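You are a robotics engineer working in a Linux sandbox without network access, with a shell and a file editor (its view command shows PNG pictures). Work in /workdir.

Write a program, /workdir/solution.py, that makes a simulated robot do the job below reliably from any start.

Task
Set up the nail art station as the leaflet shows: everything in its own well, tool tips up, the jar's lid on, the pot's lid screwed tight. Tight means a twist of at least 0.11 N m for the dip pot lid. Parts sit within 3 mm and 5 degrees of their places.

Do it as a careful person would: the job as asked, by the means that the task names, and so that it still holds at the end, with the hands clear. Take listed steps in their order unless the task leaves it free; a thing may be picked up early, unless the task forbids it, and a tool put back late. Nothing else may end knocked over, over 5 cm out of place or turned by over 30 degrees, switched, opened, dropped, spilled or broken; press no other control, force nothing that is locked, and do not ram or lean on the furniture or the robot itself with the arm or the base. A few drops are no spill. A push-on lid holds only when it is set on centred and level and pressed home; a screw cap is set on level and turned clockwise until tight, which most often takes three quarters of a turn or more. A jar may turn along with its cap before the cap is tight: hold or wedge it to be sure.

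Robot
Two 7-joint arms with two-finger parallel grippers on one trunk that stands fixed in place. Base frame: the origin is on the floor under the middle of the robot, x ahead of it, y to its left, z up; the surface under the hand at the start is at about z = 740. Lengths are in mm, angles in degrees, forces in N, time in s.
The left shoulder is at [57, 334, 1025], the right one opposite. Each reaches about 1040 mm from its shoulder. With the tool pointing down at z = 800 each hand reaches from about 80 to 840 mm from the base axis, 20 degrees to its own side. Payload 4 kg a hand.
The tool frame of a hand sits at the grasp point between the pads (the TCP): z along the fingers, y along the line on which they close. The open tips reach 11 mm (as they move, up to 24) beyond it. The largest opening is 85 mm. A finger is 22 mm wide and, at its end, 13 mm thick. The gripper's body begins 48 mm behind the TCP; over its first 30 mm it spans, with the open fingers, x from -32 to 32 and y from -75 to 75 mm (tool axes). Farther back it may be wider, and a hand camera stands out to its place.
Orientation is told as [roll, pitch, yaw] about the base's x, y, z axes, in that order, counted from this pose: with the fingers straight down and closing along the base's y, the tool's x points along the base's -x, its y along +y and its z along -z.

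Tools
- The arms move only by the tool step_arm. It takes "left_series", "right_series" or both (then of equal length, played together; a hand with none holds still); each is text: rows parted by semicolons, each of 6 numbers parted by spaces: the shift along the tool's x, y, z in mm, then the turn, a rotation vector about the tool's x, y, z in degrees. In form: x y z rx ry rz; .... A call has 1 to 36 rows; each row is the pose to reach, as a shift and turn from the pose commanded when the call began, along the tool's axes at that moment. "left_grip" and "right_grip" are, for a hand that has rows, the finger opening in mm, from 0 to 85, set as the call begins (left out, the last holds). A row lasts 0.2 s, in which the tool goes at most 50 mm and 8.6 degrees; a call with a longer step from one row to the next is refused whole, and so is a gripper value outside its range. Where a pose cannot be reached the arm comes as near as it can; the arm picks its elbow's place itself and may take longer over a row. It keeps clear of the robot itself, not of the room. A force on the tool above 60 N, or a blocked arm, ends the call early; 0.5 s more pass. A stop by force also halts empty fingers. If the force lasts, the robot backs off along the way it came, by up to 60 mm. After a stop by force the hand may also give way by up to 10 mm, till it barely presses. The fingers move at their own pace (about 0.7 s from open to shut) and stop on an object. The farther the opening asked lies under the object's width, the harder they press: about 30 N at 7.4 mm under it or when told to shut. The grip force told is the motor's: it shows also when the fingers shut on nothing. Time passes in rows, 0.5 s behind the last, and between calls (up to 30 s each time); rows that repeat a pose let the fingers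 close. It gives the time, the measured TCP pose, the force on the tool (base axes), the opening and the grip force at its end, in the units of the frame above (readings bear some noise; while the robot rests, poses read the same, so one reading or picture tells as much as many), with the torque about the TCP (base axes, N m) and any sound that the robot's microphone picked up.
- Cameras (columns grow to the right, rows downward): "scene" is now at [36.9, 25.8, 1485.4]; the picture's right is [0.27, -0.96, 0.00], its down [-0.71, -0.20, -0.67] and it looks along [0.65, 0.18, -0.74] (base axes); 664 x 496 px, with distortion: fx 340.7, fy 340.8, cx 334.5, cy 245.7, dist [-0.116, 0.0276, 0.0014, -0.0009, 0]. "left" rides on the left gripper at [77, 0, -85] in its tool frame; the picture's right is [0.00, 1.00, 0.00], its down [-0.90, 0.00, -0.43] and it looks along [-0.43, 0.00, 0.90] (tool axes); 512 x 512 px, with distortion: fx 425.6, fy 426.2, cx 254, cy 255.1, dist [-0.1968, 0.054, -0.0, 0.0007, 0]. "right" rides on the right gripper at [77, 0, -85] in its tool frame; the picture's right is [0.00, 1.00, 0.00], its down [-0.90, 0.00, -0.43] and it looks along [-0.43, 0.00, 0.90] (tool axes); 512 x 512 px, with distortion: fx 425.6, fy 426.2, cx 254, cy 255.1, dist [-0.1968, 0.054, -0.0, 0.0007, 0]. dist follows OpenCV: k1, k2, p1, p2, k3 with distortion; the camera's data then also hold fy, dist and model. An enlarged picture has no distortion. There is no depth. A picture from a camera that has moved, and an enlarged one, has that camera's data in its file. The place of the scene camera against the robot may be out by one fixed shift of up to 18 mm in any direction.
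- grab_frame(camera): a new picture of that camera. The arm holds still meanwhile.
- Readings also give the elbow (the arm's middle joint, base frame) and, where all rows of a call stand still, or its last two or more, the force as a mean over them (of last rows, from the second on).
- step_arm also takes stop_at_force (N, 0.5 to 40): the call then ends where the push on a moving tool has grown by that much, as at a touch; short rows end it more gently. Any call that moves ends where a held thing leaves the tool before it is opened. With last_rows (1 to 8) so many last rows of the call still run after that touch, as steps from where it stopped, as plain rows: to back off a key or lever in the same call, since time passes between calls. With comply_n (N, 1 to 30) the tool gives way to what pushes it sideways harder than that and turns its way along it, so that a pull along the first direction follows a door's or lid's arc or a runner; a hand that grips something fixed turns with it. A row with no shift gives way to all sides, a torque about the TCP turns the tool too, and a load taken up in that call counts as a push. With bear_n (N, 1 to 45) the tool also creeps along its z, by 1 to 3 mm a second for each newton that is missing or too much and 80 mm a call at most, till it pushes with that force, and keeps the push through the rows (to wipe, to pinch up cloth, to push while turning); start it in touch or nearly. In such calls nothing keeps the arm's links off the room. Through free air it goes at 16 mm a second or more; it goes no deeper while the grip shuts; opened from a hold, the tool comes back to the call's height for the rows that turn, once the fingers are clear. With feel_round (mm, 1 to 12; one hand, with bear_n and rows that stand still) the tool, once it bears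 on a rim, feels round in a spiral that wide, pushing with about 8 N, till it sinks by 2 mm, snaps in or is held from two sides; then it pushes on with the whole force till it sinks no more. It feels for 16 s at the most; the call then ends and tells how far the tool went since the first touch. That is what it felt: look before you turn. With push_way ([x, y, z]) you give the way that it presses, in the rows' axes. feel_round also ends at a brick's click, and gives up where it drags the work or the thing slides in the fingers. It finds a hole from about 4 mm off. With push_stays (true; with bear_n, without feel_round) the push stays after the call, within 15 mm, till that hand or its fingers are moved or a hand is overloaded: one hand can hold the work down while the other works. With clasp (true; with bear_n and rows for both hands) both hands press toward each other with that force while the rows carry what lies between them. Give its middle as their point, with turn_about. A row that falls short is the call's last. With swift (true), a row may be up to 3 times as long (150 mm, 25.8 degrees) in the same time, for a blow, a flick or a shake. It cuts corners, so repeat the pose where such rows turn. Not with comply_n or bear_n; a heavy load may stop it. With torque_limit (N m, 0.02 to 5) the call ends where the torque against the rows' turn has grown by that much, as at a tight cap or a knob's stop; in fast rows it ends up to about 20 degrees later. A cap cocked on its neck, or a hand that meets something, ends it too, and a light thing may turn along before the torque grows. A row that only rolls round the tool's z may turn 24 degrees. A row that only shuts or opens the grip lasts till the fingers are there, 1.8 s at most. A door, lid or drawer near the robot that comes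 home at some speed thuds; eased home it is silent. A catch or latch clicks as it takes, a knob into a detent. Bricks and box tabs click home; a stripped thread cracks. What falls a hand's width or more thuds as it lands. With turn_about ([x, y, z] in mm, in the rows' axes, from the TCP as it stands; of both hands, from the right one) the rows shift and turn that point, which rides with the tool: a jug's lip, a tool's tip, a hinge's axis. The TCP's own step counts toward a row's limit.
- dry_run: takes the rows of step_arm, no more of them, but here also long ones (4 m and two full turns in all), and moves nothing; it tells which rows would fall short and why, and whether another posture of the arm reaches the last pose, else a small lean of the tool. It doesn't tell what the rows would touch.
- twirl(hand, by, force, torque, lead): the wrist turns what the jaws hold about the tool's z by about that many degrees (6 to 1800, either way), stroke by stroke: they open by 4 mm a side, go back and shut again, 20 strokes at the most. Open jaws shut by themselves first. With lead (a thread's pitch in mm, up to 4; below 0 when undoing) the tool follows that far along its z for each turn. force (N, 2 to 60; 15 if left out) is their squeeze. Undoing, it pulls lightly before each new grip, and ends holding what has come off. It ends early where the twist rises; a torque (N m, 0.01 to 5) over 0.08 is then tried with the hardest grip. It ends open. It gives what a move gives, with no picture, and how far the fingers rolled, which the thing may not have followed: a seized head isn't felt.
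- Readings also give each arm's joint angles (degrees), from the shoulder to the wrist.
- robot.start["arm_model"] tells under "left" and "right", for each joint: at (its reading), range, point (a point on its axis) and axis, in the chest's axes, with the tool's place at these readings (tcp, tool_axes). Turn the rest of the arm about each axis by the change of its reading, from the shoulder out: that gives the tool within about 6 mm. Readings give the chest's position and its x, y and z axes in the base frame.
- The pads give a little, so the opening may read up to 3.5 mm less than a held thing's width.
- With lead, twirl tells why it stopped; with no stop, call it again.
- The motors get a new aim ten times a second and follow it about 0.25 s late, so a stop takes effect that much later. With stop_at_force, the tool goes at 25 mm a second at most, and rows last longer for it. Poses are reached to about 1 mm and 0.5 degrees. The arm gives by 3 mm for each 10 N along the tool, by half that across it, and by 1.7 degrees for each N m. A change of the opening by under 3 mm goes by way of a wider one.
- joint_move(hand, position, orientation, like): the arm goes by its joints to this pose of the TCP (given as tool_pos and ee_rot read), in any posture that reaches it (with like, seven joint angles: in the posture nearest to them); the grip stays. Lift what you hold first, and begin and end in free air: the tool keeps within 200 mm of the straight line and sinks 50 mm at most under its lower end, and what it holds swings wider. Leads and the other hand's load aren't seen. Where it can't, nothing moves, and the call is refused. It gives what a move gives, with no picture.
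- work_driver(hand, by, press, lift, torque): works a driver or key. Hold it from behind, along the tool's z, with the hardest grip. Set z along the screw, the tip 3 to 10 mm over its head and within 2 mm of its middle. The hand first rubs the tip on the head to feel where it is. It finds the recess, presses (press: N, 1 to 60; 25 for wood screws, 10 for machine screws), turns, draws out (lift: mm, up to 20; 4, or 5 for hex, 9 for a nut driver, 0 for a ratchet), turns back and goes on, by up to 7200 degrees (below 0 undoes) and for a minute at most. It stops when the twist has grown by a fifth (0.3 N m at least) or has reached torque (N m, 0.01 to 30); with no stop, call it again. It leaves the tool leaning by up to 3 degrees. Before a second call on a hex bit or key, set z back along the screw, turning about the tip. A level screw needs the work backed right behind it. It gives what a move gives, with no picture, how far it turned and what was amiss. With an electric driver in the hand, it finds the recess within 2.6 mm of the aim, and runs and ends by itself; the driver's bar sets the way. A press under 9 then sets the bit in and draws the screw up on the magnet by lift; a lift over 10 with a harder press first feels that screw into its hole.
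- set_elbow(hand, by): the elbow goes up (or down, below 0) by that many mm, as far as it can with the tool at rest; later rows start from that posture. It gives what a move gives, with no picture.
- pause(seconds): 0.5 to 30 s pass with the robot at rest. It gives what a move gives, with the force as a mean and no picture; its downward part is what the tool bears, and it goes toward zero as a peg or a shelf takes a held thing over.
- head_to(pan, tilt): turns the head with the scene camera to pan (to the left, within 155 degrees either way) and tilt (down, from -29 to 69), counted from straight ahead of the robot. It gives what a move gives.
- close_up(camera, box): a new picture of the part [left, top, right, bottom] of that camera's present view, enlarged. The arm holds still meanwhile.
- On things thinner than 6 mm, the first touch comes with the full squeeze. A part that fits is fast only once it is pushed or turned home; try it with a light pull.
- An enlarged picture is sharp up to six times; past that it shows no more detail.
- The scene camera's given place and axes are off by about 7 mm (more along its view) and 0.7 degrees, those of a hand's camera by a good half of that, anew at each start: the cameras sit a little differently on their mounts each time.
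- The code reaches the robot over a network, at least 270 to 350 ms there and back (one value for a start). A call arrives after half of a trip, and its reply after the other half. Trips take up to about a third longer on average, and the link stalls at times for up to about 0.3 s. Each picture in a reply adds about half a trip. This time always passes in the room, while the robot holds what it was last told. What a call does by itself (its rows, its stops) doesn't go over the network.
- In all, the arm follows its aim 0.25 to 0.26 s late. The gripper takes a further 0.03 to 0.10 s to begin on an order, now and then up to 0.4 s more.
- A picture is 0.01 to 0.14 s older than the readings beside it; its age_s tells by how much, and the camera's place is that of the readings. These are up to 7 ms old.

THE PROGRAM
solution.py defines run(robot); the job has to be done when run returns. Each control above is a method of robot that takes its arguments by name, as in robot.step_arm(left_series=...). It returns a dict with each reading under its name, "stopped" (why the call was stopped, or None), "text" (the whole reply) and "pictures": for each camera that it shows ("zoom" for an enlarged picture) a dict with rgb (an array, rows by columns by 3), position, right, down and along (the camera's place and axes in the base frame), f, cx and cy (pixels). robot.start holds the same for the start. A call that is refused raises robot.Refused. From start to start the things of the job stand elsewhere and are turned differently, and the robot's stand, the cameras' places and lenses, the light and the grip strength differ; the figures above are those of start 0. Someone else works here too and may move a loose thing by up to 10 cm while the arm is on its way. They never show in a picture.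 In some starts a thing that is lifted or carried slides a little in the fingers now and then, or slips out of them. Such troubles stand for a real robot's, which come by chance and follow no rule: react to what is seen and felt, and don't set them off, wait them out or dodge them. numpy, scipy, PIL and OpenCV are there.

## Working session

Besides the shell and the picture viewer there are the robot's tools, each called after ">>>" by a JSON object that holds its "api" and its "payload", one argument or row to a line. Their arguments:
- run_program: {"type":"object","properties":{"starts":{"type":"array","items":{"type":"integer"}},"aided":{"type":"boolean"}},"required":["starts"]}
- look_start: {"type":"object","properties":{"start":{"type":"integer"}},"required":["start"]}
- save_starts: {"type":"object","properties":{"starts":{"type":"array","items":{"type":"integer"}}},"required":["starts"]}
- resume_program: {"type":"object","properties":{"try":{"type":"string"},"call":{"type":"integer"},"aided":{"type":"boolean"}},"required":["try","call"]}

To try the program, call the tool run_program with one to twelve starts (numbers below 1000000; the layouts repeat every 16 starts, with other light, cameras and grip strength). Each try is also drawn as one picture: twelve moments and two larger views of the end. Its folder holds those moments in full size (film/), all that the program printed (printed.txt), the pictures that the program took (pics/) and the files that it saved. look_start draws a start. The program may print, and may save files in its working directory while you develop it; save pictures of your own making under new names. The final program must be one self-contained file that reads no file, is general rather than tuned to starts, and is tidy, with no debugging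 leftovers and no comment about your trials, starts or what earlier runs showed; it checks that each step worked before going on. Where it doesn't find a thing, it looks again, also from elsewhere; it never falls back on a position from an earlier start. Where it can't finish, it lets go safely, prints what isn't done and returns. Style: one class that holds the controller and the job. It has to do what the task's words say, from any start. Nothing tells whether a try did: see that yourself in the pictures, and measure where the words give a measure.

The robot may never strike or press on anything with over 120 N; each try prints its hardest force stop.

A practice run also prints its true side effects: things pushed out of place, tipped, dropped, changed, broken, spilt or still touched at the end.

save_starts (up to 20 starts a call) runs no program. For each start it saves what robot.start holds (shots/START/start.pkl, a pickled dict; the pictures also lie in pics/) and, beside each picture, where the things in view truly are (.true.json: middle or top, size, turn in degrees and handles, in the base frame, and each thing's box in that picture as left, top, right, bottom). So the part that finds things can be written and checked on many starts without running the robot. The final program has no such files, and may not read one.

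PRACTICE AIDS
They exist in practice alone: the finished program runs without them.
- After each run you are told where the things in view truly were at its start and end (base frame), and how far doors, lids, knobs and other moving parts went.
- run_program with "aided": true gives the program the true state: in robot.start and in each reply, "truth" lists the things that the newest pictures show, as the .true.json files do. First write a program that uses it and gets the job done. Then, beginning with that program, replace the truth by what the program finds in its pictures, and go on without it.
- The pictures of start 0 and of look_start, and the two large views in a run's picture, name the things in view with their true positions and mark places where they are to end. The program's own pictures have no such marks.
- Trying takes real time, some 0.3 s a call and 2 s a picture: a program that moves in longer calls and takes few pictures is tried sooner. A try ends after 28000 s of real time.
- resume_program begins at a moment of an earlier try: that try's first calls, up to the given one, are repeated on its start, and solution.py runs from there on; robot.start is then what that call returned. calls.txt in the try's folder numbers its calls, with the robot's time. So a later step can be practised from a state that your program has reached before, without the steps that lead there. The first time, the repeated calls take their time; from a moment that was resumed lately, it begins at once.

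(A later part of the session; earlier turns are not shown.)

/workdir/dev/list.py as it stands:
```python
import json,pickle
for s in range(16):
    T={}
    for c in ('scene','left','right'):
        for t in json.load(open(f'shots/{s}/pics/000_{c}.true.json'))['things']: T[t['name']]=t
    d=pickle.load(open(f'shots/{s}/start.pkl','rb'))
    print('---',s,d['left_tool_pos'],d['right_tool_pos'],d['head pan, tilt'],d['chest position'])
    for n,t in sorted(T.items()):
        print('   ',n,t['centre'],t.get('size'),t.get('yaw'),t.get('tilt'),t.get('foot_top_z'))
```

View /workdir/dev/m0.png

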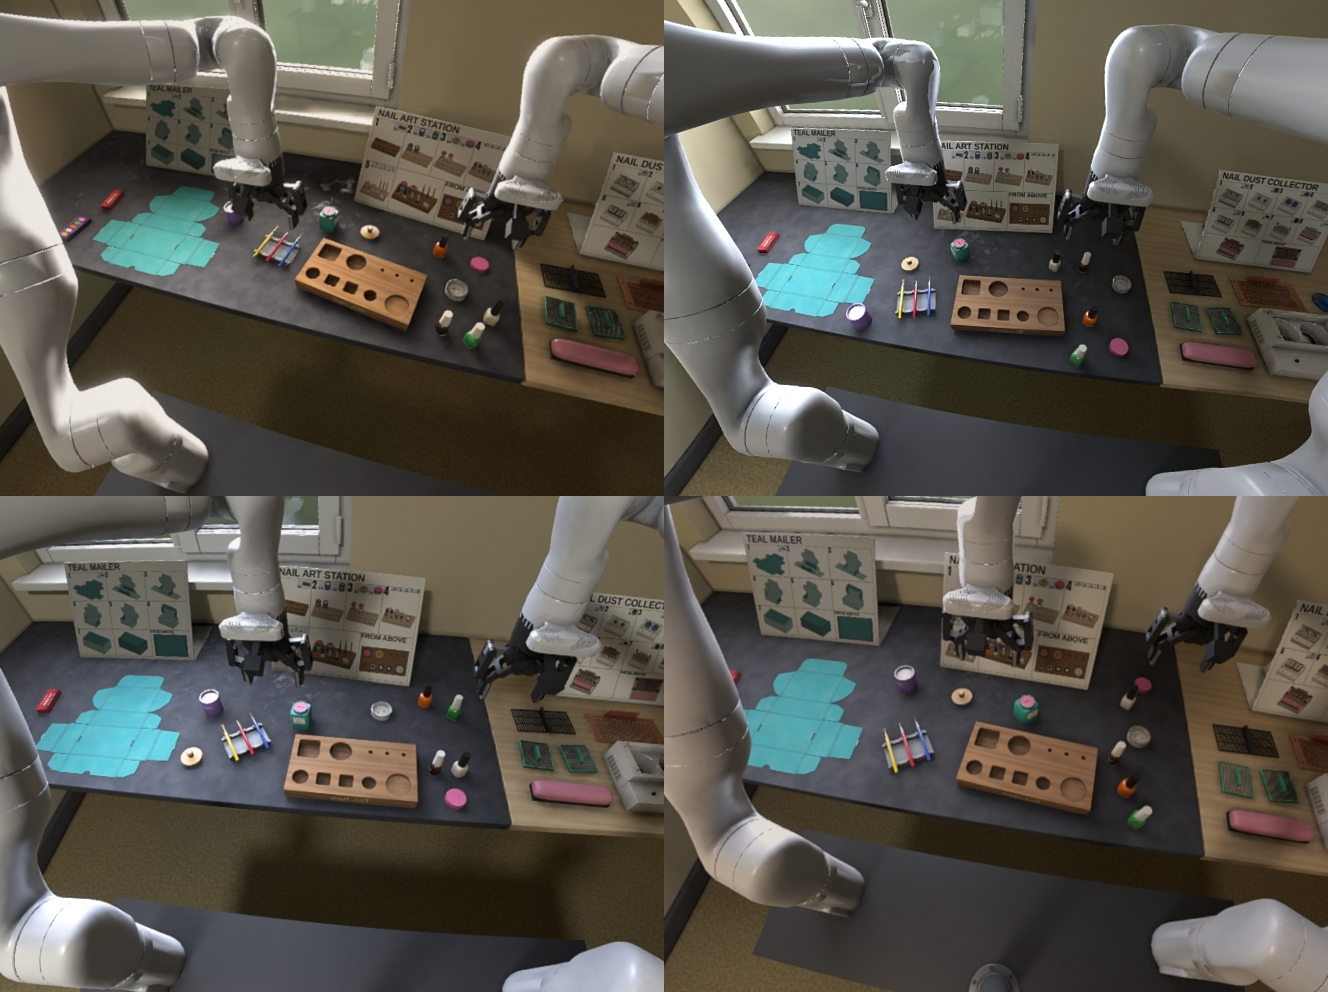

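```bash
cd /workdir; python3 dev/list.py | tail -n +150 | grep -v -e teal -e pleated
cat > solution.py <<'E'
import numpy as np
from PIL import Image
def run(robot):
    r=robot.step_arm(left_series="0 30 0 0 0 0;0 75 0 0 0 0;0 120 0 0 0 0;0 165 0 0 0 0;0 200 0 0 0 0", right_series="0 -30 0 0 0 0;0 -75 0 0 0 0;0 -120 0 0 0 0;0 -165 0 0 0 0;0 -200 0 0 0 0")
    print(r['text']); print(r.keys(), r['pictures'].keys())
    r=robot.grab_frame(camera='scene')
    print(r['text']); print(r.keys())
    for box in ([265,135,405,240],[270,138,340,190],[330,138,400,190],[270,185,340,237],[330,185,400,237],[280,255,410,350],[220,240,320,330],[380,240,480,380]):
        r=robot.close_up(camera='scene',box=box)
        print(r['text']); print({k:(v if k!='rgb' else v.shape) for k,v in r['pictures']['zoom'].items()})
E
```

```text
    wipes jar [852.0, 305.0, 769.0] [52.0, 52.0, 58.0] 9.0 0 [740.0, 798.0]
    wipes jar lid [582.0, 403.0, 755.0] [54.0, 54.0, 30.0] 10.0 0 [740.0, 770.0]
--- 9 [500.3, 377.9, 1035.1] [537.6, -81.5, 998.5] [8.3, 56.0] [0.1, 0.2, 1024.9]
    amber polish bottle [498.0, -157.0, 778.0] [35.0, 35.0, 76.0] -90.0 0 [740.0, 816.0]
    brush rest [477.0, 347.0, 749.0] [112.0, 72.0, 18.0] -100.0 0 [740.0, 758.0]
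    cocoa polish bottle [347.0, -115.0, 778.0] [30.0, 30.0, 76.0] -94.0 0 [740.0, 816.0]
    desk organiser [427.0, 93.0, 757.0] [300.0, 160.0, 34.0] -98.0 0 [740.0, 774.0]
    dip pot [677.0, 276.0, 772.0] [50.0, 50.0, 64.0] 91.0 0 [740.0, 804.0]
    dip pot lid [582.0, 17.0, 747.0] [47.0, 47.0, 14.0] -133.0 0 [740.0, 754.0]
    flat brush [494.0, 385.0, 758.0] [8.0, 8.0, 131.0] -100.0 90 [754.0, 762.0]
    ivory polish bottle [551.0, -111.0, 778.0] [30.0, 30.0, 76.0] 106.0 0 [740.0, 816.0]
    jade polish bottle [469.0, -256.0, 778.0] [30.0, 30.0, 76.0] 32.0 0 [740.0, 816.0]
    marbling tool [489.0, 345.0, 758.0] [8.0, 8.0, 134.0] -100.0 90 [754.0, 762.0]
    mixing saucer [698.0, -156.0, 749.0] [56.0, 56.0, 18.0] -52.0 0 [740.0, 758.0]
    striping brush [485.0, 305.0, 758.0] [8.0, 8.0, 140.0] -100.0 90 [754.0, 762.0]
    wipes jar [570.0, 481.0, 769.0] [52.0, 52.0, 58.0] 113.0 0 [740.0, 798.0]
    wipes jar lid [589.0, 194.0, 755.0] [54.0, 54.0, 30.0] -52.0 0 [740.0, 770.0]
--- 10 [470.2, 272.3, 1037.0] [513.9, -176.4, 1035.8] [1.8, 55.0] [0.2, 0.1, 1024.8]
    amber polish bottle [732.0, -230.0, 778.0] [35.0, 35.0, 76.0] 64.0 0 [740.0, 816.0]
    brush rest [525.0, 302.0, 749.0] [112.0, 72.0, 18.0] -95.0 0 [740.0, 758.0]
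    cocoa polish bottle [658.0, -25.0, 778.0] [30.0, 30.0, 76.0] -76.0 0 [740.0, 816.0]
    desk organiser [501.0, 65.0, 757.0] [300.0, 160.0, 34.0] -89.0 0 [740.0, 774.0]
    dip pot [679.0, -106.0, 772.0] [50.0, 50.0, 64.0] 99.0 0 [740.0, 804.0]
    dip pot lid [531.0, -278.0, 747.0] [47.0, 47.0, 14.0] 173.0 0 [740.0, 754.0]
    flat brush [539.0, 341.0, 758.0] [8.0, 8.0, 131.0] -95.0 90 [754.0, 762.0]
    ivory polish bottle [413.0, -289.0, 778.0] [30.0, 30.0, 76.0] 72.0 0 [740.0, 816.0]
    jade polish bottle [363.0, 57.0, 778.0] [30.0, 30.0, 76.0] -122.0 0 [740.0, 816.0]
    marbling tool [537.0, 301.0, 758.0] [8.0, 8.0, 134.0] -95.0 90 [754.0, 762.0]
    mixing saucer [443.0, -180.0, 749.0] [56.0, 56.0, 18.0] -85.0 0 [740.0, 758.0]
    striping brush [536.0, 261.0, 758.0] [8.0, 8.0, 140.0] -95.0 90 [754.0, 762.0]
    wipes jar [669.0, 431.0, 769.0] [52.0, 52.0, 58.0] -115.0 0 [740.0, 798.0]
    wipes jar lid [543.0, -188.0, 755.0] [54.0, 54.0, 30.0] -164.0 0 [740.0, 770.0]
--- 11 [433.2, 154.1, 1067.6] [495.6, -223.4, 1009.5] [-8.5, 56.8] [-0.0, 0.0, 1024.9]
    amber polish bottle [369.0, -193.0, 778.0] [35.0, 35.0, 76.0] -173.0 0 [740.0, 816.0]
    brush rest [462.0, 256.0, 749.0] [112.0, 72.0, 18.0] -110.0 0 [740.0, 758.0]
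    cocoa polish bottle [364.0, 15.0, 778.0] [30.0, 30.0, 76.0] -90.0 0 [740.0, 816.0]
    desk organiser [488.0, -45.0, 757.0] [300.0, 160.0, 34.0] -91.0 0 [740.0, 774.0]
    dip pot [662.0, 151.0, 772.0] [50.0, 50.0, 64.0] 51.0 0 [740.0, 804.0]
    dip pot lid [464.0, -277.0, 747.0] [47.0, 47.0, 14.0] 1.0 0 [740.0, 754.0]
    flat brush [485.0, 290.0, 758.0] [8.0, 8.0, 131.0] -110.0 90 [754.0, 762.0]
    ivory polish bottle [533.0, -431.0, 778.0] [30.0, 30.0, 76.0] 168.0 0 [740.0, 816.0]
    jade polish bottle [421.0, -370.0, 778.0] [30.0, 30.0, 76.0] 178.0 0 [740.0, 816.0]
    marbling tool [473.0, 252.0, 758.0] [8.0, 8.0, 134.0] -110.0 90 [754.0, 762.0]
    mixing saucer [552.0, -309.0, 749.0] [56.0, 56.0, 18.0] -48.0 0 [740.0, 758.0]
    station leaflet [839.0, -69.0, 873.0] [420.0, 193.0, 265.0] -88.0 0 [740.0, 1005.0]
    striping brush [462.0, 213.0, 758.0] [8.0, 8.0, 140.0] -110.0 90 [754.0, 762.0]
    wipes jar [616.0, 235.0, 769.0] [52.0, 52.0, 58.0] 159.0 0 [740.0, 798.0]
    wipes jar lid [632.0, -204.0, 755.0] [54.0, 54.0, 30.0] 127.0 0 [740.0, 770.0]
--- 12 [481.5, 252.2, 1018.9] [519.2, -159.3, 992.4] [4.5, 51.9] [0.1, -0.2, 1024.8]
    amber polish bottle [457.0, -156.0, 778.0] [35.0, 35.0, 76.0] 74.0 0 [740.0, 816.0]
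    brush rest [517.0, 361.0, 749.0] [112.0, 72.0, 18.0] -76.0 0 [740.0, 758.0]
    cocoa polish bottle [659.0, 42.0, 778.0] [30.0, 30.0, 76.0] -119.0 0 [740.0, 816.0]
    desk organiser [522.0, 96.0, 757.0] [300.0, 160.0, 34.0] -84.0 0 [740.0, 774.0]
    dip pot [713.0, 210.0, 772.0] [50.0, 50.0, 64.0] -145.0 0 [740.0, 804.0]
    dip pot lid [825.0, -147.0, 747.0] [47.0, 47.0, 14.0] 107.0 0 [740.0, 754.0]
    flat brush [517.0, 402.0, 758.0] [8.0, 8.0, 131.0] -76.0 90 [754.0, 762.0]
    ivory polish bottle [420.0, -243.0, 778.0] [30.0, 30.0, 76.0] 159.0 0 [740.0, 816.0]
    jade polish bottle [620.0, -171.0, 778.0] [30.0, 30.0, 76.0] 1.0 0 [740.0, 816.0]
    marbling tool [528.0, 363.0, 758.0] [8.0, 8.0, 134.0] -76.0 90 [754.0, 762.0]
    mixing saucer [540.0, -133.0, 749.0] [56.0, 56.0, 18.0] 96.0 0 [740.0, 758.0]
    striping brush [541.0, 325.0, 758.0] [8.0, 8.0, 140.0] -76.0 90 [754.0, 762.0]
    wipes jar [709.0, 491.0, 769.0] [52.0, 52.0, 58.0] -22.0 0 [740.0, 798.0]
    wipes jar lid [698.0, -111.0, 755.0] [54.0, 54.0, 30.0] -134.0 0 [740.0, 770.0]
    wrist rest [433.0, -470.0, 757.0] [194.0, 47.0, 35.0] -92.0 0 [740.0, 775.0]
--- 13 [516.1, 169.9, 1026.0] [500.7, -212.1, 1024.2] [-2.3, 52.2] [0.1, 0.1, 1024.8]
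    amber polish bottle [488.0, -282.0, 778.0] [35.0, 35.0, 76.0] 4.0 0 [740.0, 816.0]
    brush rest [576.0, 194.0, 749.0] [112.0, 72.0, 18.0] -94.0 0 [740.0, 758.0]
    cocoa polish bottle [487.0, -350.0, 778.0] [30.0, 30.0, 76.0] 59.0 0 [740.0, 816.0]
    desk organiser [536.0, -87.0, 757.0] [300.0, 160.0, 34.0] -92.0 0 [740.0, 774.0]
    dip pot [662.0, 290.0, 772.0] [50.0, 50.0, 64.0] 85.0 0 [740.0, 804.0]
    dip pot lid [704.0, -102.0, 747.0] [47.0, 47.0, 14.0] 113.0 0 [740.0, 754.0]
    flat brush [590.0, 233.0, 758.0] [8.0, 8.0, 131.0] -94.0 90 [754.0, 762.0]
    ivory polish bottle [706.0, -403.0, 778.0] [30.0, 30.0, 76.0] 74.0 0 [740.0, 816.0]
    jade polish bottle [636.0, -398.0, 778.0] [30.0, 30.0, 76.0] -111.0 0 [740.0, 816.0]
    marbling tool [588.0, 193.0, 758.0] [8.0, 8.0, 134.0] -94.0 90 [754.0, 762.0]
    mixing saucer [679.0, -206.0, 749.0] [56.0, 56.0, 18.0] 118.0 0 [740.0, 758.0]
    striping brush [589.0, 153.0, 758.0] [8.0, 8.0, 140.0] -94.0 90 [754.0, 762.0]
    wipes jar [714.0, 98.0, 769.0] [52.0, 52.0, 58.0] 90.0 0 [740.0, 798.0]
    wipes jar lid [730.0, -14.0, 755.0] [54.0, 54.0, 30.0] 54.0 0 [740.0, 770.0]
--- 14 [484.9, 372.4, 1051.6] [455.0, -593.9, 1061.5] [13.7, 49.4] [-0.1, -0.0, 1024.9]
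    amber polish bottle [465.0, 43.0, 778.0] [35.0, 35.0, 76.0] 136.0 0 [740.0, 816.0]
    brush rest [534.0, 414.0, 749.0] [112.0, 72.0, 18.0] -88.0 0 [740.0, 758.0]
    cocoa polish bottle [717.0, 119.0, 778.0] [30.0, 30.0, 76.0] -94.0 0 [740.0, 816.0]
    desk organiser [598.0, 140.0, 757.0] [300.0, 160.0, 34.0] -90.0 0 [740.0, 774.0]
    dip pot [780.0, 201.0, 772.0] [50.0, 50.0, 64.0] 153.0 0 [740.0, 804.0]
    dip pot lid [672.0, -179.0, 747.0] [47.0, 47.0, 14.0] 120.0 0 [740.0, 754.0]
    dust collector case [583.0, -670.0, 780.0] [220.0, 165.0, 81.0] -90.0 0 [740.0, 821.0]
    flat brush [544.0, 454.0, 758.0] [8.0, 8.0, 131.0] -88.0 90 [754.0, 762.0]
    ivory polish bottle [592.0, -137.0, 778.0] [30.0, 30.0, 76.0] 168.0 0 [740.0, 816.0]
    jade polish bottle [600.0, -72.0, 778.0] [30.0, 30.0, 76.0] -99.0 0 [740.0, 816.0]
    marbling tool [546.0, 414.0, 758.0] [8.0, 8.0, 134.0] -88.0 90 [754.0, 762.0]
    mixing saucer [670.0, -68.0, 749.0] [56.0, 56.0, 18.0] 28.0 0 [740.0, 758.0]
    striping brush [551.0, 374.0, 758.0] [8.0, 8.0, 140.0] -88.0 90 [754.0, 762.0]
    wipes jar [673.0, 522.0, 769.0] [52.0, 52.0, 58.0] 157.0 0 [740.0, 798.0]
    wipes jar lid [783.0, 329.0, 755.0] [54.0, 54.0, 30.0] 115.0 0 [740.0, 770.0]
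    wrist rest [533.0, -420.0, 757.0] [194.0, 47.0, 35.0] -92.0 0 [740.0, 775.0]
--- 15 [495.7, 222.9, 1001.7] [422.6, -181.2, 1090.4] [-2.1, 55.6] [0.0, -0.0, 1024.9]
    amber polish bottle [690.0, -89.0, 778.0] [35.0, 35.0, 76.0] -85.0 0 [740.0, 816.0]
    brush rest [460.0, 250.0, 749.0] [112.0, 72.0, 18.0] -98.0 0 [740.0, 758.0]
    cocoa polish bottle [371.0, 41.0, 778.0] [30.0, 30.0, 76.0] -107.0 0 [740.0, 816.0]
    desk organiser [508.0, -1.0, 757.0] [300.0, 160.0, 34.0] -94.0 0 [740.0, 774.0]
    dip pot [624.0, 238.0, 772.0] [50.0, 50.0, 64.0] 35.0 0 [740.0, 804.0]
    dip pot lid [411.0, -224.0, 747.0] [47.0, 47.0, 14.0] 134.0 0 [740.0, 754.0]
    flat brush [476.0, 288.0, 758.0] [8.0, 8.0, 131.0] -98.0 90 [754.0, 762.0]
    ivory polish bottle [529.0, -218.0, 778.0] [30.0, 30.0, 76.0] 102.0 0 [740.0, 816.0]
    jade polish bottle [542.0, -361.0, 778.0] [30.0, 30.0, 76.0] 149.0 0 [740.0, 816.0]
    marbling tool [472.0, 248.0, 758.0] [8.0, 8.0, 134.0] -98.0 90 [754.0, 762.0]
    mixing saucer [617.0, -271.0, 749.0] [56.0, 56.0, 18.0] -124.0 0 [740.0, 758.0]
    striping brush [469.0, 208.0, 758.0] [8.0, 8.0, 140.0] -98.0 90 [754.0, 762.0]
    wipes jar [643.0, 325.0, 769.0] [52.0, 52.0, 58.0] -36.0 0 [740.0, 798.0]
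    wipes jar lid [679.0, -4.0, 755.0] [54.0, 54.0, 30.0] 8.0 0 [740.0, 770.0]
```

>>> {"api": "run_program", "payload": {
  "starts": [1],
  "aided": true
}}

```text
start 1: the program ran to its end; ended at 7 s after 10 calls; force stops 0; side effects: none; picture: runs/003_start1/film.png
truly, at the start (base frame, mm): desk organiser middle [459.0, 51.0, 757.0], turned -85.0 degrees; amber polish bottle middle [448.0, -176.0, 778.0], turned -53.0 degrees; ivory polish bottle middle [623.0, -73.0, 778.0], turned 147.0 degrees; jade polish bottle middle [334.0, -141.0, 778.0], turned -125.0 degrees; cocoa polish bottle middle [631.0, -165.0, 778.0], turned 76.0 degrees; mixing saucer middle [582.0, -281.0, 749.0], turned 25.0 degrees; dip pot middle [626.0, 231.0, 772.0], turned 42.0 degrees; wipes jar middle [347.0, 449.0, 769.0], turned -177.0 degrees; wipes jar lid middle [559.0, 383.0, 755.0], turned 81.0 degrees; marbling tool middle [442.0, 321.0, 758.0], turned -74.0 degrees; striping brush middle [456.0, 283.0, 758.0], turned -74.0 degrees; flat brush middle [429.0, 359.0, 758.0], turned -74.0 degrees; dip pot lid middle [378.0, -253.0, 747.0], turned 118.0 degrees; brush rest middle [430.0, 318.0, 749.0], turned -74.0 degrees; teal mailer right inner wall middle [443.0, 505.0, 741.0], turned to -0.0 degrees (shut 90.0, open 0.0); station leaflet middle [847.0, 157.0, 873.0], turned -84.0 degrees
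truly, at the end (base frame, mm): desk organiser middle [459.0, 51.0, 757.0], turned -85.0 degrees; amber polish bottle middle [448.0, -176.0, 778.0], turned -53.0 degrees; ivory polish bottle middle [623.0, -73.0, 778.0], turned 147.0 degrees; jade polish bottle middle [334.0, -141.0, 778.0], turned -125.0 degrees; cocoa polish bottle middle [631.0, -165.0, 778.0], turned 76.0 degrees; mixing saucer middle [582.0, -281.0, 749.0], turned 25.0 degrees; dip pot middle [626.0, 231.0, 772.0], turned 42.0 degrees; wipes jar middle [347.0, 449.0, 769.0], turned -177.0 degrees; wipes jar lid middle [559.0, 383.0, 755.0], turned 81.0 degrees; marbling tool middle [442.0, 321.0, 758.0], turned -74.0 degrees; striping brush middle [456.0, 283.0, 758.0], turned -74.0 degrees; flat brush middle [429.0, 359.0, 758.0], turned -74.0 degrees; dip pot lid middle [378.0, -253.0, 747.0], turned 118.0 degrees; teal mailer right inner wall middle [443.0, 505.0, 741.0], turned to -0.0 degrees (shut 90.0, open 0.0); brush rest middle [430.0, 318.0, 749.0], turned -74.0 degrees; teal mailer right wall top middle [443.0, 535.0, 741.0], turned to -0.0 degrees (shut 90.0, open 0.0)
truly, parts that move: teal mailer right inner wall turns from 90 (shut) to 0 (open) degrees: -0 at the start, -0 to -0 on the way, -0 at the end; teal mailer right wall top turns from 90 (shut) to 0 (open) degrees: -0 at the start, -0 to -0 on the way, -0 at the end
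dict_keys([])
taken
dict_keys(['stopped', 'text', 'taken', 'truth', 'pictures'])
4.62 times; it has an f, cx and cy of its own
{'position': array([  38. ,   16.3, 1484. ]), 'right': array([ 0.1709, -0.9853,  0.    ]), 'down': array([-0.7405, -0.1284, -0.6597]), 'along': array([ 0.65  ,  0.1127, -0.7515]), 'f': 1339.5, 'cx': 328.9, 'cy': 524.2, 'age_s': 0.038, 'rgb': (498, 664, 3)}
9.18 times; it has an f, cx and cy of its own
{'position': array([  38. ,   16.3, 1484. ]), 'right': array([ 0.1709, -0.9853,  0.    ]), 'down': array([-0.7405, -0.1284, -0.6597]), 'along': array([ 0.65  ,  0.1127, -0.7515]), 'f': 2665.3, 'cx': 608.8, 'cy': 1011.9, 'age_s': 0.034, 'rgb': (498, 664, 3)}
9.15 times; it has an f, cx and cy of its own
{'position': array([  38. ,   16.3, 1484. ]), 'right': array([ 0.1709, -0.9853,  0.    ]), 'down': array([-0.7405, -0.1284, -0.6597]), 'along': array([ 0.65  ,  0.1127, -0.7515]), 'f': 2656.3, 'cx': 45.5, 'cy': 1010.2, 'age_s': 0.03, 'rgb': (498, 664, 3)}
9.40 times; it has an f, cx and cy of its own
{'position': array([  38. ,   16.3, 1484. ]), 'right': array([ 0.1709, -0.9853,  0.    ]), 'down': array([-0.7405, -0.1284, -0.6597]), 'along': array([ 0.65  ,  0.1127, -0.7515]), 'f': 2726.6, 'cx': 612.1, 'cy': 578.3, 'age_s': 0.039, 'rgb': (498, 664, 3)}
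9.37 times; it has an f, cx and cy of its own
{'position': array([  38. ,   16.3, 1484. ]), 'right': array([ 0.1709, -0.9853,  0.    ]), 'down': array([-0.7405, -0.1284, -0.6597]), 'along': array([ 0.65  ,  0.1127, -0.7515]), 'f': 2719.4, 'cx': 42.1, 'cy': 577.9, 'age_s': 0.035, 'rgb': (498, 664, 3)}
5.00 times; it has an f, cx and cy of its own
{'position': array([  38. ,   16.3, 1484. ]), 'right': array([ 0.1709, -0.9853,  0.    ]), 'down': array([-0.7405, -0.1284, -0.6597]), 'along': array([ 0.65  ,  0.1127, -0.7515]), 'f': 1452.0, 'cx': 277.2, 'cy': -40.8, 'age_s': 0.045, 'rgb': (498, 664, 3)}
5.40 times; it has an f, cx and cy of its own
{'position': array([  38. ,   16.3, 1484. ]), 'right': array([ 0.1709, -0.9853,  0.    ]), 'down': array([-0.7405, -0.1284, -0.6597]), 'along': array([ 0.65  ,  0.1127, -0.7515]), 'f': 1566.2, 'cx': 688.0, 'cy': 31.7, 'age_s': 0.021, 'rgb': (498, 664, 3)}
3.38 times; it has an f, cx and cy of its own
{'position': array([  38. ,   16.3, 1484. ]), 'right': array([ 0.1709, -0.9853,  0.    ]), 'down': array([-0.7405, -0.1284, -0.6597]), 'along': array([ 0.65  ,  0.1127, -0.7515]), 'f': 980.4, 'cx': -4.8, 'cy': 20.1, 'age_s': 0.027, 'rgb': (498, 664, 3)}
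```

View /workdir/dev/m2.png

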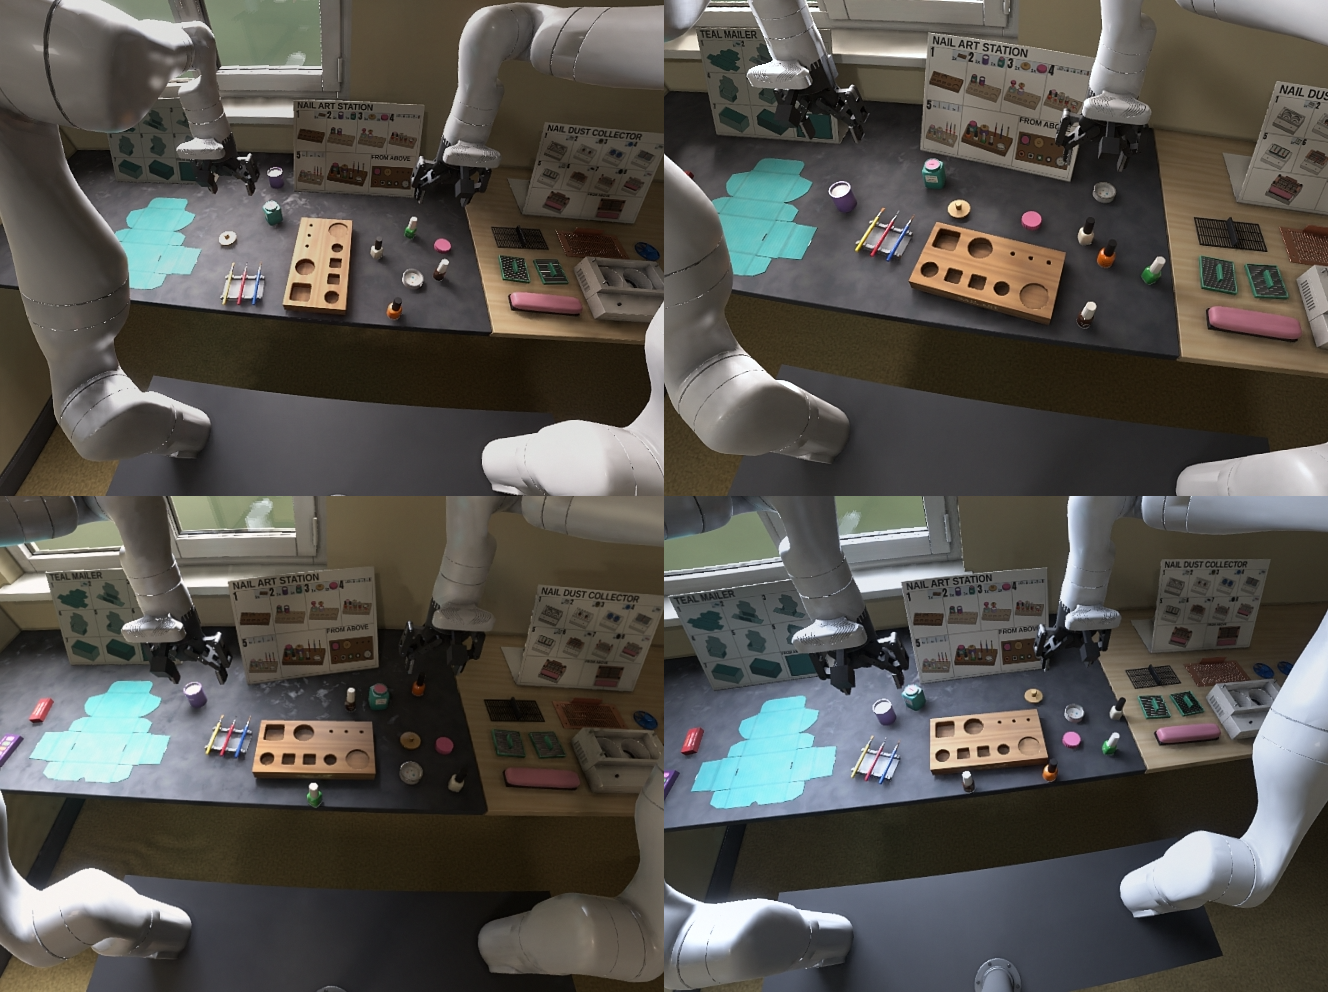

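```bash
cd /workdir; ls runs/003_start1 runs/003_start1/pics; head -c 3000 runs/003_start1/printed.txt; cat runs/003_start1/calls.txt
```

```text
runs/003_start1:
calls.txt
film
film.png
pics
printed.txt
solution.py

runs/003_start1/pics:
000_left.json
000_left.png
000_right.json
000_right.png
000_scene.json
000_scene.png
002_scene.json
002_scene.png
003_zoom.json
003_zoom.png
004_zoom.json
004_zoom.png
005_zoom.json
005_zoom.png
006_zoom.json
006_zoom.png
007_zoom.json
007_zoom.png
008_zoom.json
008_zoom.png
009_zoom.json
009_zoom.png
010_zoom.json
010_zoom.png
t: 2.6
left_tool_pos: [492.4, 427.7, 1037.3]
left_ee_rot: [0.0, 0.0, 0.0]
left_contact_force: [-0.5, 0.7, 0.3]
left_moment: [0.0, 0.01, -0.01]
left_width: 85.1
left_grasp_force: 0.0
left_joint angles: [-43.6, 25.9, -47.5, 83.6, 19.2, 78.9, 175.3]
left_elbow: [185.8, 455.4, 1404.6]
right_tool_pos: [448.5, -305.8, 1076.9]
right_ee_rot: [0.0, 0.0, 0.0]
right_contact_force: [0.1, -0.1, 0.3]
right_moment: [-0.01, 0.01, -0.01]
right_width: 85.2
right_grasp_force: 0.0
right_joint angles: [-12.2, 11.9, -19.6, 88.1, 4.0, 80.7, 172.3]
right_elbow: [141.7, -351.8, 1437.8]
left joints allow a turn about the tool's z of: [40.0, -360.0]
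right joints allow a turn about the tool's z of: [360.0, 0.0]
chest position: [-0.1, -0.0, 1024.9]
chest axes: [[1.0, 0.0, 0.0], [0.0, 1.0, 0.0], [0.0, 0.0, 1.0]]
head pan, tilt: [9.8, 48.7]
dict_keys(['stopped', 'text', 't', 'left_tool_pos', 'left_ee_rot', 'left_contact_force', 'left_moment', 'left_width', 'left_grasp_force', 'left_joint angles', 'left_elbow', 'right_tool_pos', 'right_ee_rot', 'right_contact_force', 'right_moment', 'right_width', 'right_grasp_force', 'right_joint angles', 'right_elbow', "left joints allow a turn about the tool's z of", "right joints allow a turn about the tool's z of", 'chest position', 'chest axes', 'head pan, tilt', 'truth', 'pictures']) dict_keys([])
taken
dict_keys(['stopped', 'text', 'taken', 'truth', 'pictures'])
4.62 times; it has an f, cx and cy of its own
{'position': array([  38. ,   16.3, 1484. ]), 'right': array([ 0.1709, -0.9853,  0.    ]), 'down': array([-0.7405, -0.1284, -0.6597]), 'along': array([ 0.65  ,  0.1127, -0.7515]), 'f': 1339.5, 'cx': 328.9, 'cy': 524.2, 'age_s': 0.038, 'rgb': (498, 664, 3)}
9.18 times; it has an f, cx and cy of its own
{'position': array([  38. ,   16.3, 1484. ]), 'right': array([ 0.1709, -0.9853,  0.    ]), 'down': array([-0.7405, -0.1284, -0.6597]), 'along': array([ 0.65  ,  0.1127, -0.7515]), 'f': 2665.3, 'cx': 608.8, 'cy': 1011.9, 'age_s': 0.034, 'rgb': (498, 664, 3)}
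9.15 times; it has an f, cx and cy of its own
{'position': array([  38. ,   16.3, 1484. ]), 'right': array([ 0.1709, -0.9853,  0.    ]), 'down': array([-0.7405, -0.1284, -0.6597]), 'along': array([ 0.65  ,  0.1127, -0.7515]), 'f': 2656.3, 'cx': 45.5, 'cy': 1010.2, 'age_s': 0.03, 'rgb': (498, 664, 3)}
9.40 times; it has an f, cx and cy of its own
{'position': array([  38. ,   16.3, 1484. ]), 'right': array([ 0.1709, -0.9853,  0.    ]), 'down': array([-0.7405, -0.1284, -0.6597]), 'along': array([ 0.65  ,  0.1127, -0.7515]), 'f': 2726.6, 'cx': 612.1, 'cy': 578.3, 'age_s': 0.039, 'rgb': (498, 664, 3)}
9.37 times; it has an f, cx and cy of its own
{'position': array([  38. ,   16.3, 1484. ]), 'right': array([ 0.1709, -0.9853,  0.    ]), 'down': array([-0.7405, -0.1284, -0.6597]), 'along': array([ 0.65  ,  0.1127, -0.7515]), 'f': 2719.4, 'cx': 42.1, 'cy': 577.9, 'age_s': 0.035, 'rgb': (498, 664, 3)}
5.00 times; it has an f, cx and cy of its own
{'position': array([  38. ,   16.3, 1484. ]),1 2.6 s step_arm
2 2.9 s grab_frame
3 3.4 s close_up
4 4.0 s close_up
5 4.5 s close_up
6 5.0 s close_up
7 5.5 s close_up
8 6.0 s close_up
9 6.5 s close_up
10 7.1 s close_up
```

```bash
cd /workdir; cat > dev/mont.py <<'E'
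import sys,cv2,numpy as np
# mont.py out cols scale files...
out,cols,sc=sys.argv[1],int(sys.argv[2]),float(sys.argv[3])
ims=[]
for f in sys.argv[4:]:
    i=cv2.imread(f); i=cv2.resize(i,None,fx=sc,fy=sc,interpolation=cv2.INTER_AREA if sc<1 else cv2.INTER_CUBIC)
    cv2.putText(i,'/'.join(f.split('/')[-3::2])[-34:-4],(3,12),0,0.4,(0,255,255),1)
    ims.append(i)
H=max(i.shape[0] for i in ims);W=max(i.shape[1] for i in ims)
rows=(len(ims)+cols-1)//cols
M=np.zeros((rows*H,cols*W,3),np.uint8)
for k,i in enumerate(ims):
    M[k//cols*H:k//cols*H+i.shape[0],k%cols*W:k%cols*W+i.shape[1]]=i
cv2.imwrite(out,M)
E
P=runs/003_start1/pics; python3 dev/mont.py dev/a.png 2 1 $P/00[4567]_zoom.png;  python3 dev/mont.py dev/b.png 2 1 $P/00[389]_zoom.png $P/010_zoom.png
```

```text
(no output)
```

View /workdir/dev/a.png

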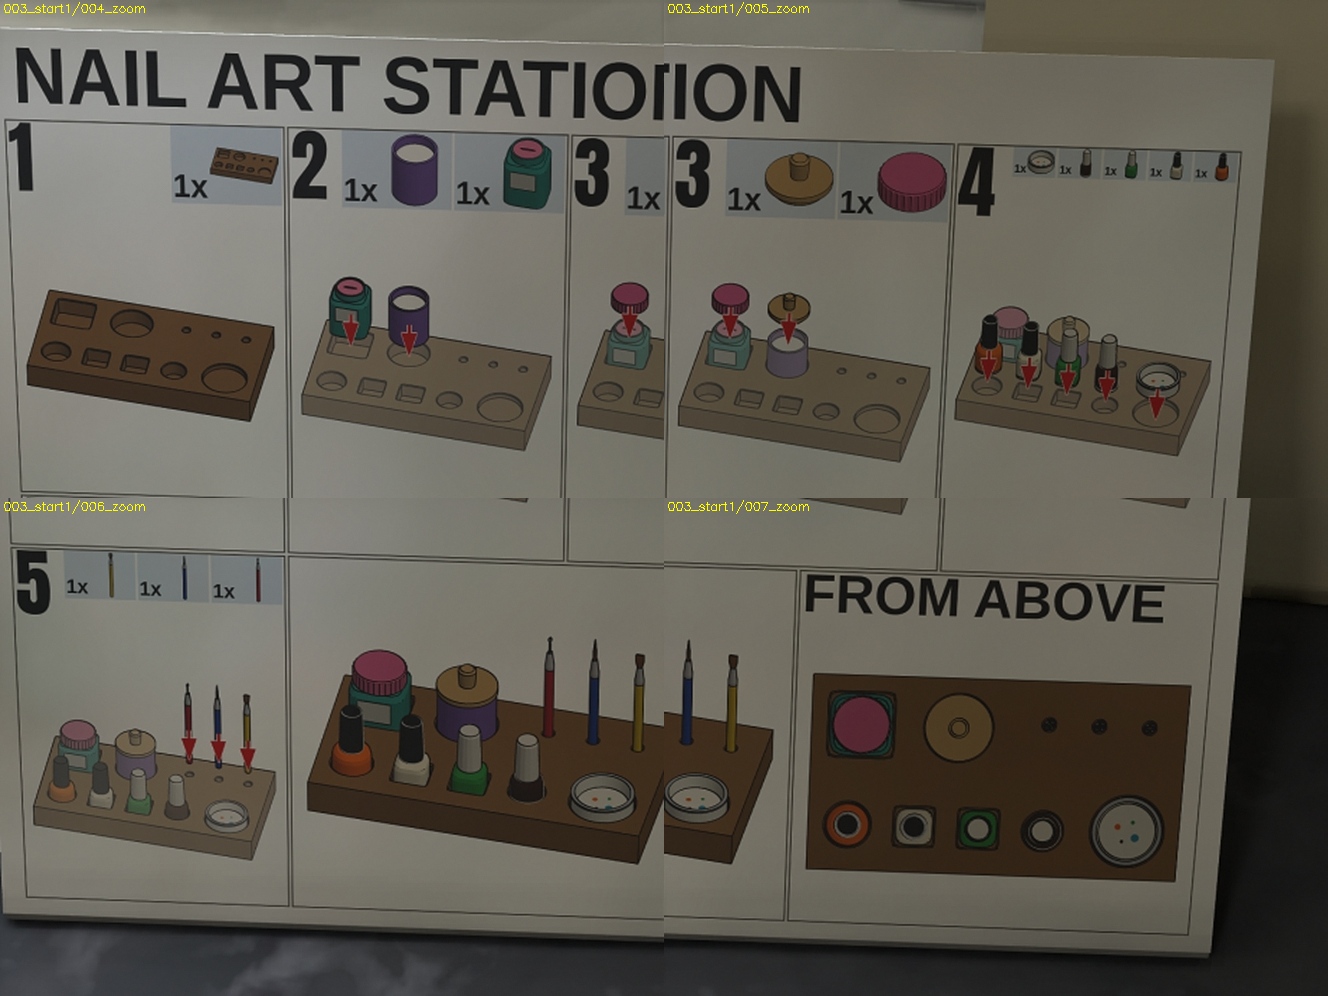

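View /workdir/dev/b.png

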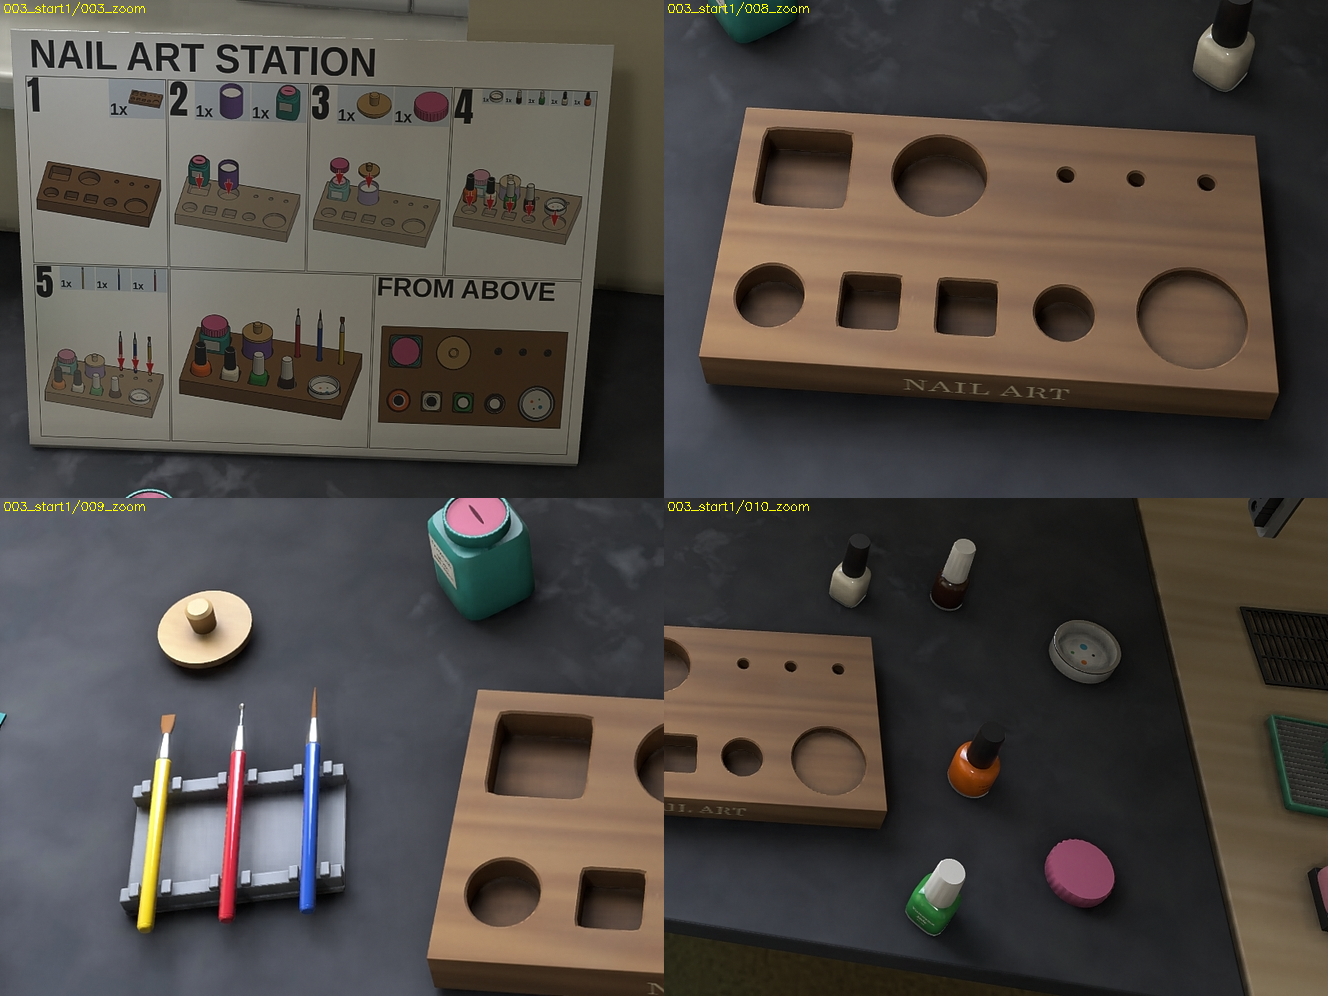

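```bash
cd /workdir; cat > dev/lib0.py <<'E'
import numpy as np, pickle
from scipy.spatial.transform import Rotation as Rot
R0=np.diag([-1.,1,-1])
def rz(a): return Rot.from_euler('z',a,degrees=True).as_matrix()
def ry(a): return Rot.from_euler('y',a,degrees=True).as_matrix()
def pose(p,R):
    T=np.eye(4);T[:3,:3]=R;T[:3,3]=p;return T
def down(p,yaw=0,tilt=0):
    # tilt>0: fingers point away from the camera side
    return pose(p,rz(yaw)@ry(-tilt)@R0)
class Bot:
    def __init__(s,robot):
        s.r=robot; s.st=dict(robot.start); s.log=[]
    def T(s,h):
        return pose(s.st[h+'_tool_pos'],Rot.from_euler('xyz',s.st[h+'_ee_rot'],degrees=True).as_matrix()@R0)
    def rows(s,h,targets,step=40,turn=8):
        M=s.T(h); Mi=np.linalg.inv(M); cur=M; out=[]
        for T in targets:
            rv=Rot.from_matrix(cur[:3,:3].T@T[:3,:3]).as_rotvec()
            n=int(max(1,np.ceil(np.linalg.norm(T[:3,3]-cur[:3,3])/step),np.ceil(np.degrees(np.linalg.norm(rv))/turn)))
            for k in range(1,n+1):
                P=pose(cur[:3,3]+(T[:3,3]-cur[:3,3])*k/n,cur[:3,:3]@Rot.from_rotvec(rv*k/n).as_matrix())
                D=Mi@P; out.append(list(D[:3,3])+list(Rot.from_matrix(D[:3,:3]).as_rotvec(degrees=True)))
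            cur=T
        return ';'.join(' '.join('%.2f'%v for v in r) for r in out)
    def go(s,h,*targets,grip=None,step=40,turn=8,**k):
        a={h+'_series':s.rows(h,targets,step,turn)}
        if grip is not None:a[h+'_grip']=grip
        r=s.r.step_arm(**a,**k); s.st.update(r)
        M=s.T(h);T=targets[-1]
        print(h,'t',r['t'],'err',np.round(M[:3,3]-T[:3,3],1),np.round(Rot.from_matrix(M[:3,:3]@T[:3,:3].T).as_rotvec(degrees=True),2),r['stopped'],'F',r[h+'_contact_force'],'w',r[h+'_width'],r[h+'_grasp_force'],r[h+'_joint angles'],r.get(h+" joints allow a turn about the tool's z of"))
        return r
    def pic(s,c,box=None,tag=''):
        r=s.r.grab_frame(camera=c) if box is None else s.r.close_up(camera=c,box=[int(v) for v in box])
        p=r['pictures'][c if box is None else 'zoom']
        s.log.append(dict(cam=c,pic=p,tag=tag,box=box,truth=r.get('truth'),T=s.T(c) if c!='scene' else None,width=s.st.get(c+'_width')))
        return p
    def save(s): pickle.dump(s.log,open('log.pkl','wb'))
def truth(st):
    t=st['truth']
    return {x['name']:x for x in t}
E
cat > solution.py <<'E'
import sys; sys.path.insert(0,'/workdir/dev')
from lib0 import *
def run(robot):
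    b=Bot(robot); print(robot.start['truth'] if not isinstance(robot.start['truth'],list) else 'list')
    t=truth(robot.start); o=np.array(t['desk organiser']['centre'])
    for h,sg in (('left',1),('right',-1)):
        oh='right' if sg>0 else 'left'
        T=b.T(oh); T[:3,3]=[400,-sg*450,1080]; b.go(oh,T)
        for yaw,tilt,dist in ((0,0,330),(0,-25,300),(45,0,280),(90,-25,330),(90,5,260),(135,-10,300),(180,-25,300),(180,0,330),(90,-10,180),(10,-20,180)):
            T=down([0,0,0],sg*yaw,tilt)
            cam=T[:3,:3]@[77,0,-85]; al=T[:3,:3]@[-.431,0,.902]; dn=T[:3,:3]@[-.902,0,-.431]
            T[:3,3]=o+[0,0,17]-al*dist-cam+dn*dist*0.1
            b.go(h,T); b.pic(h,tag='cal')
            if dist<200: b.pic(h,box=[128,80,384,336],tag='zoom')
    b.save()
E
```

```text
(no output)
```

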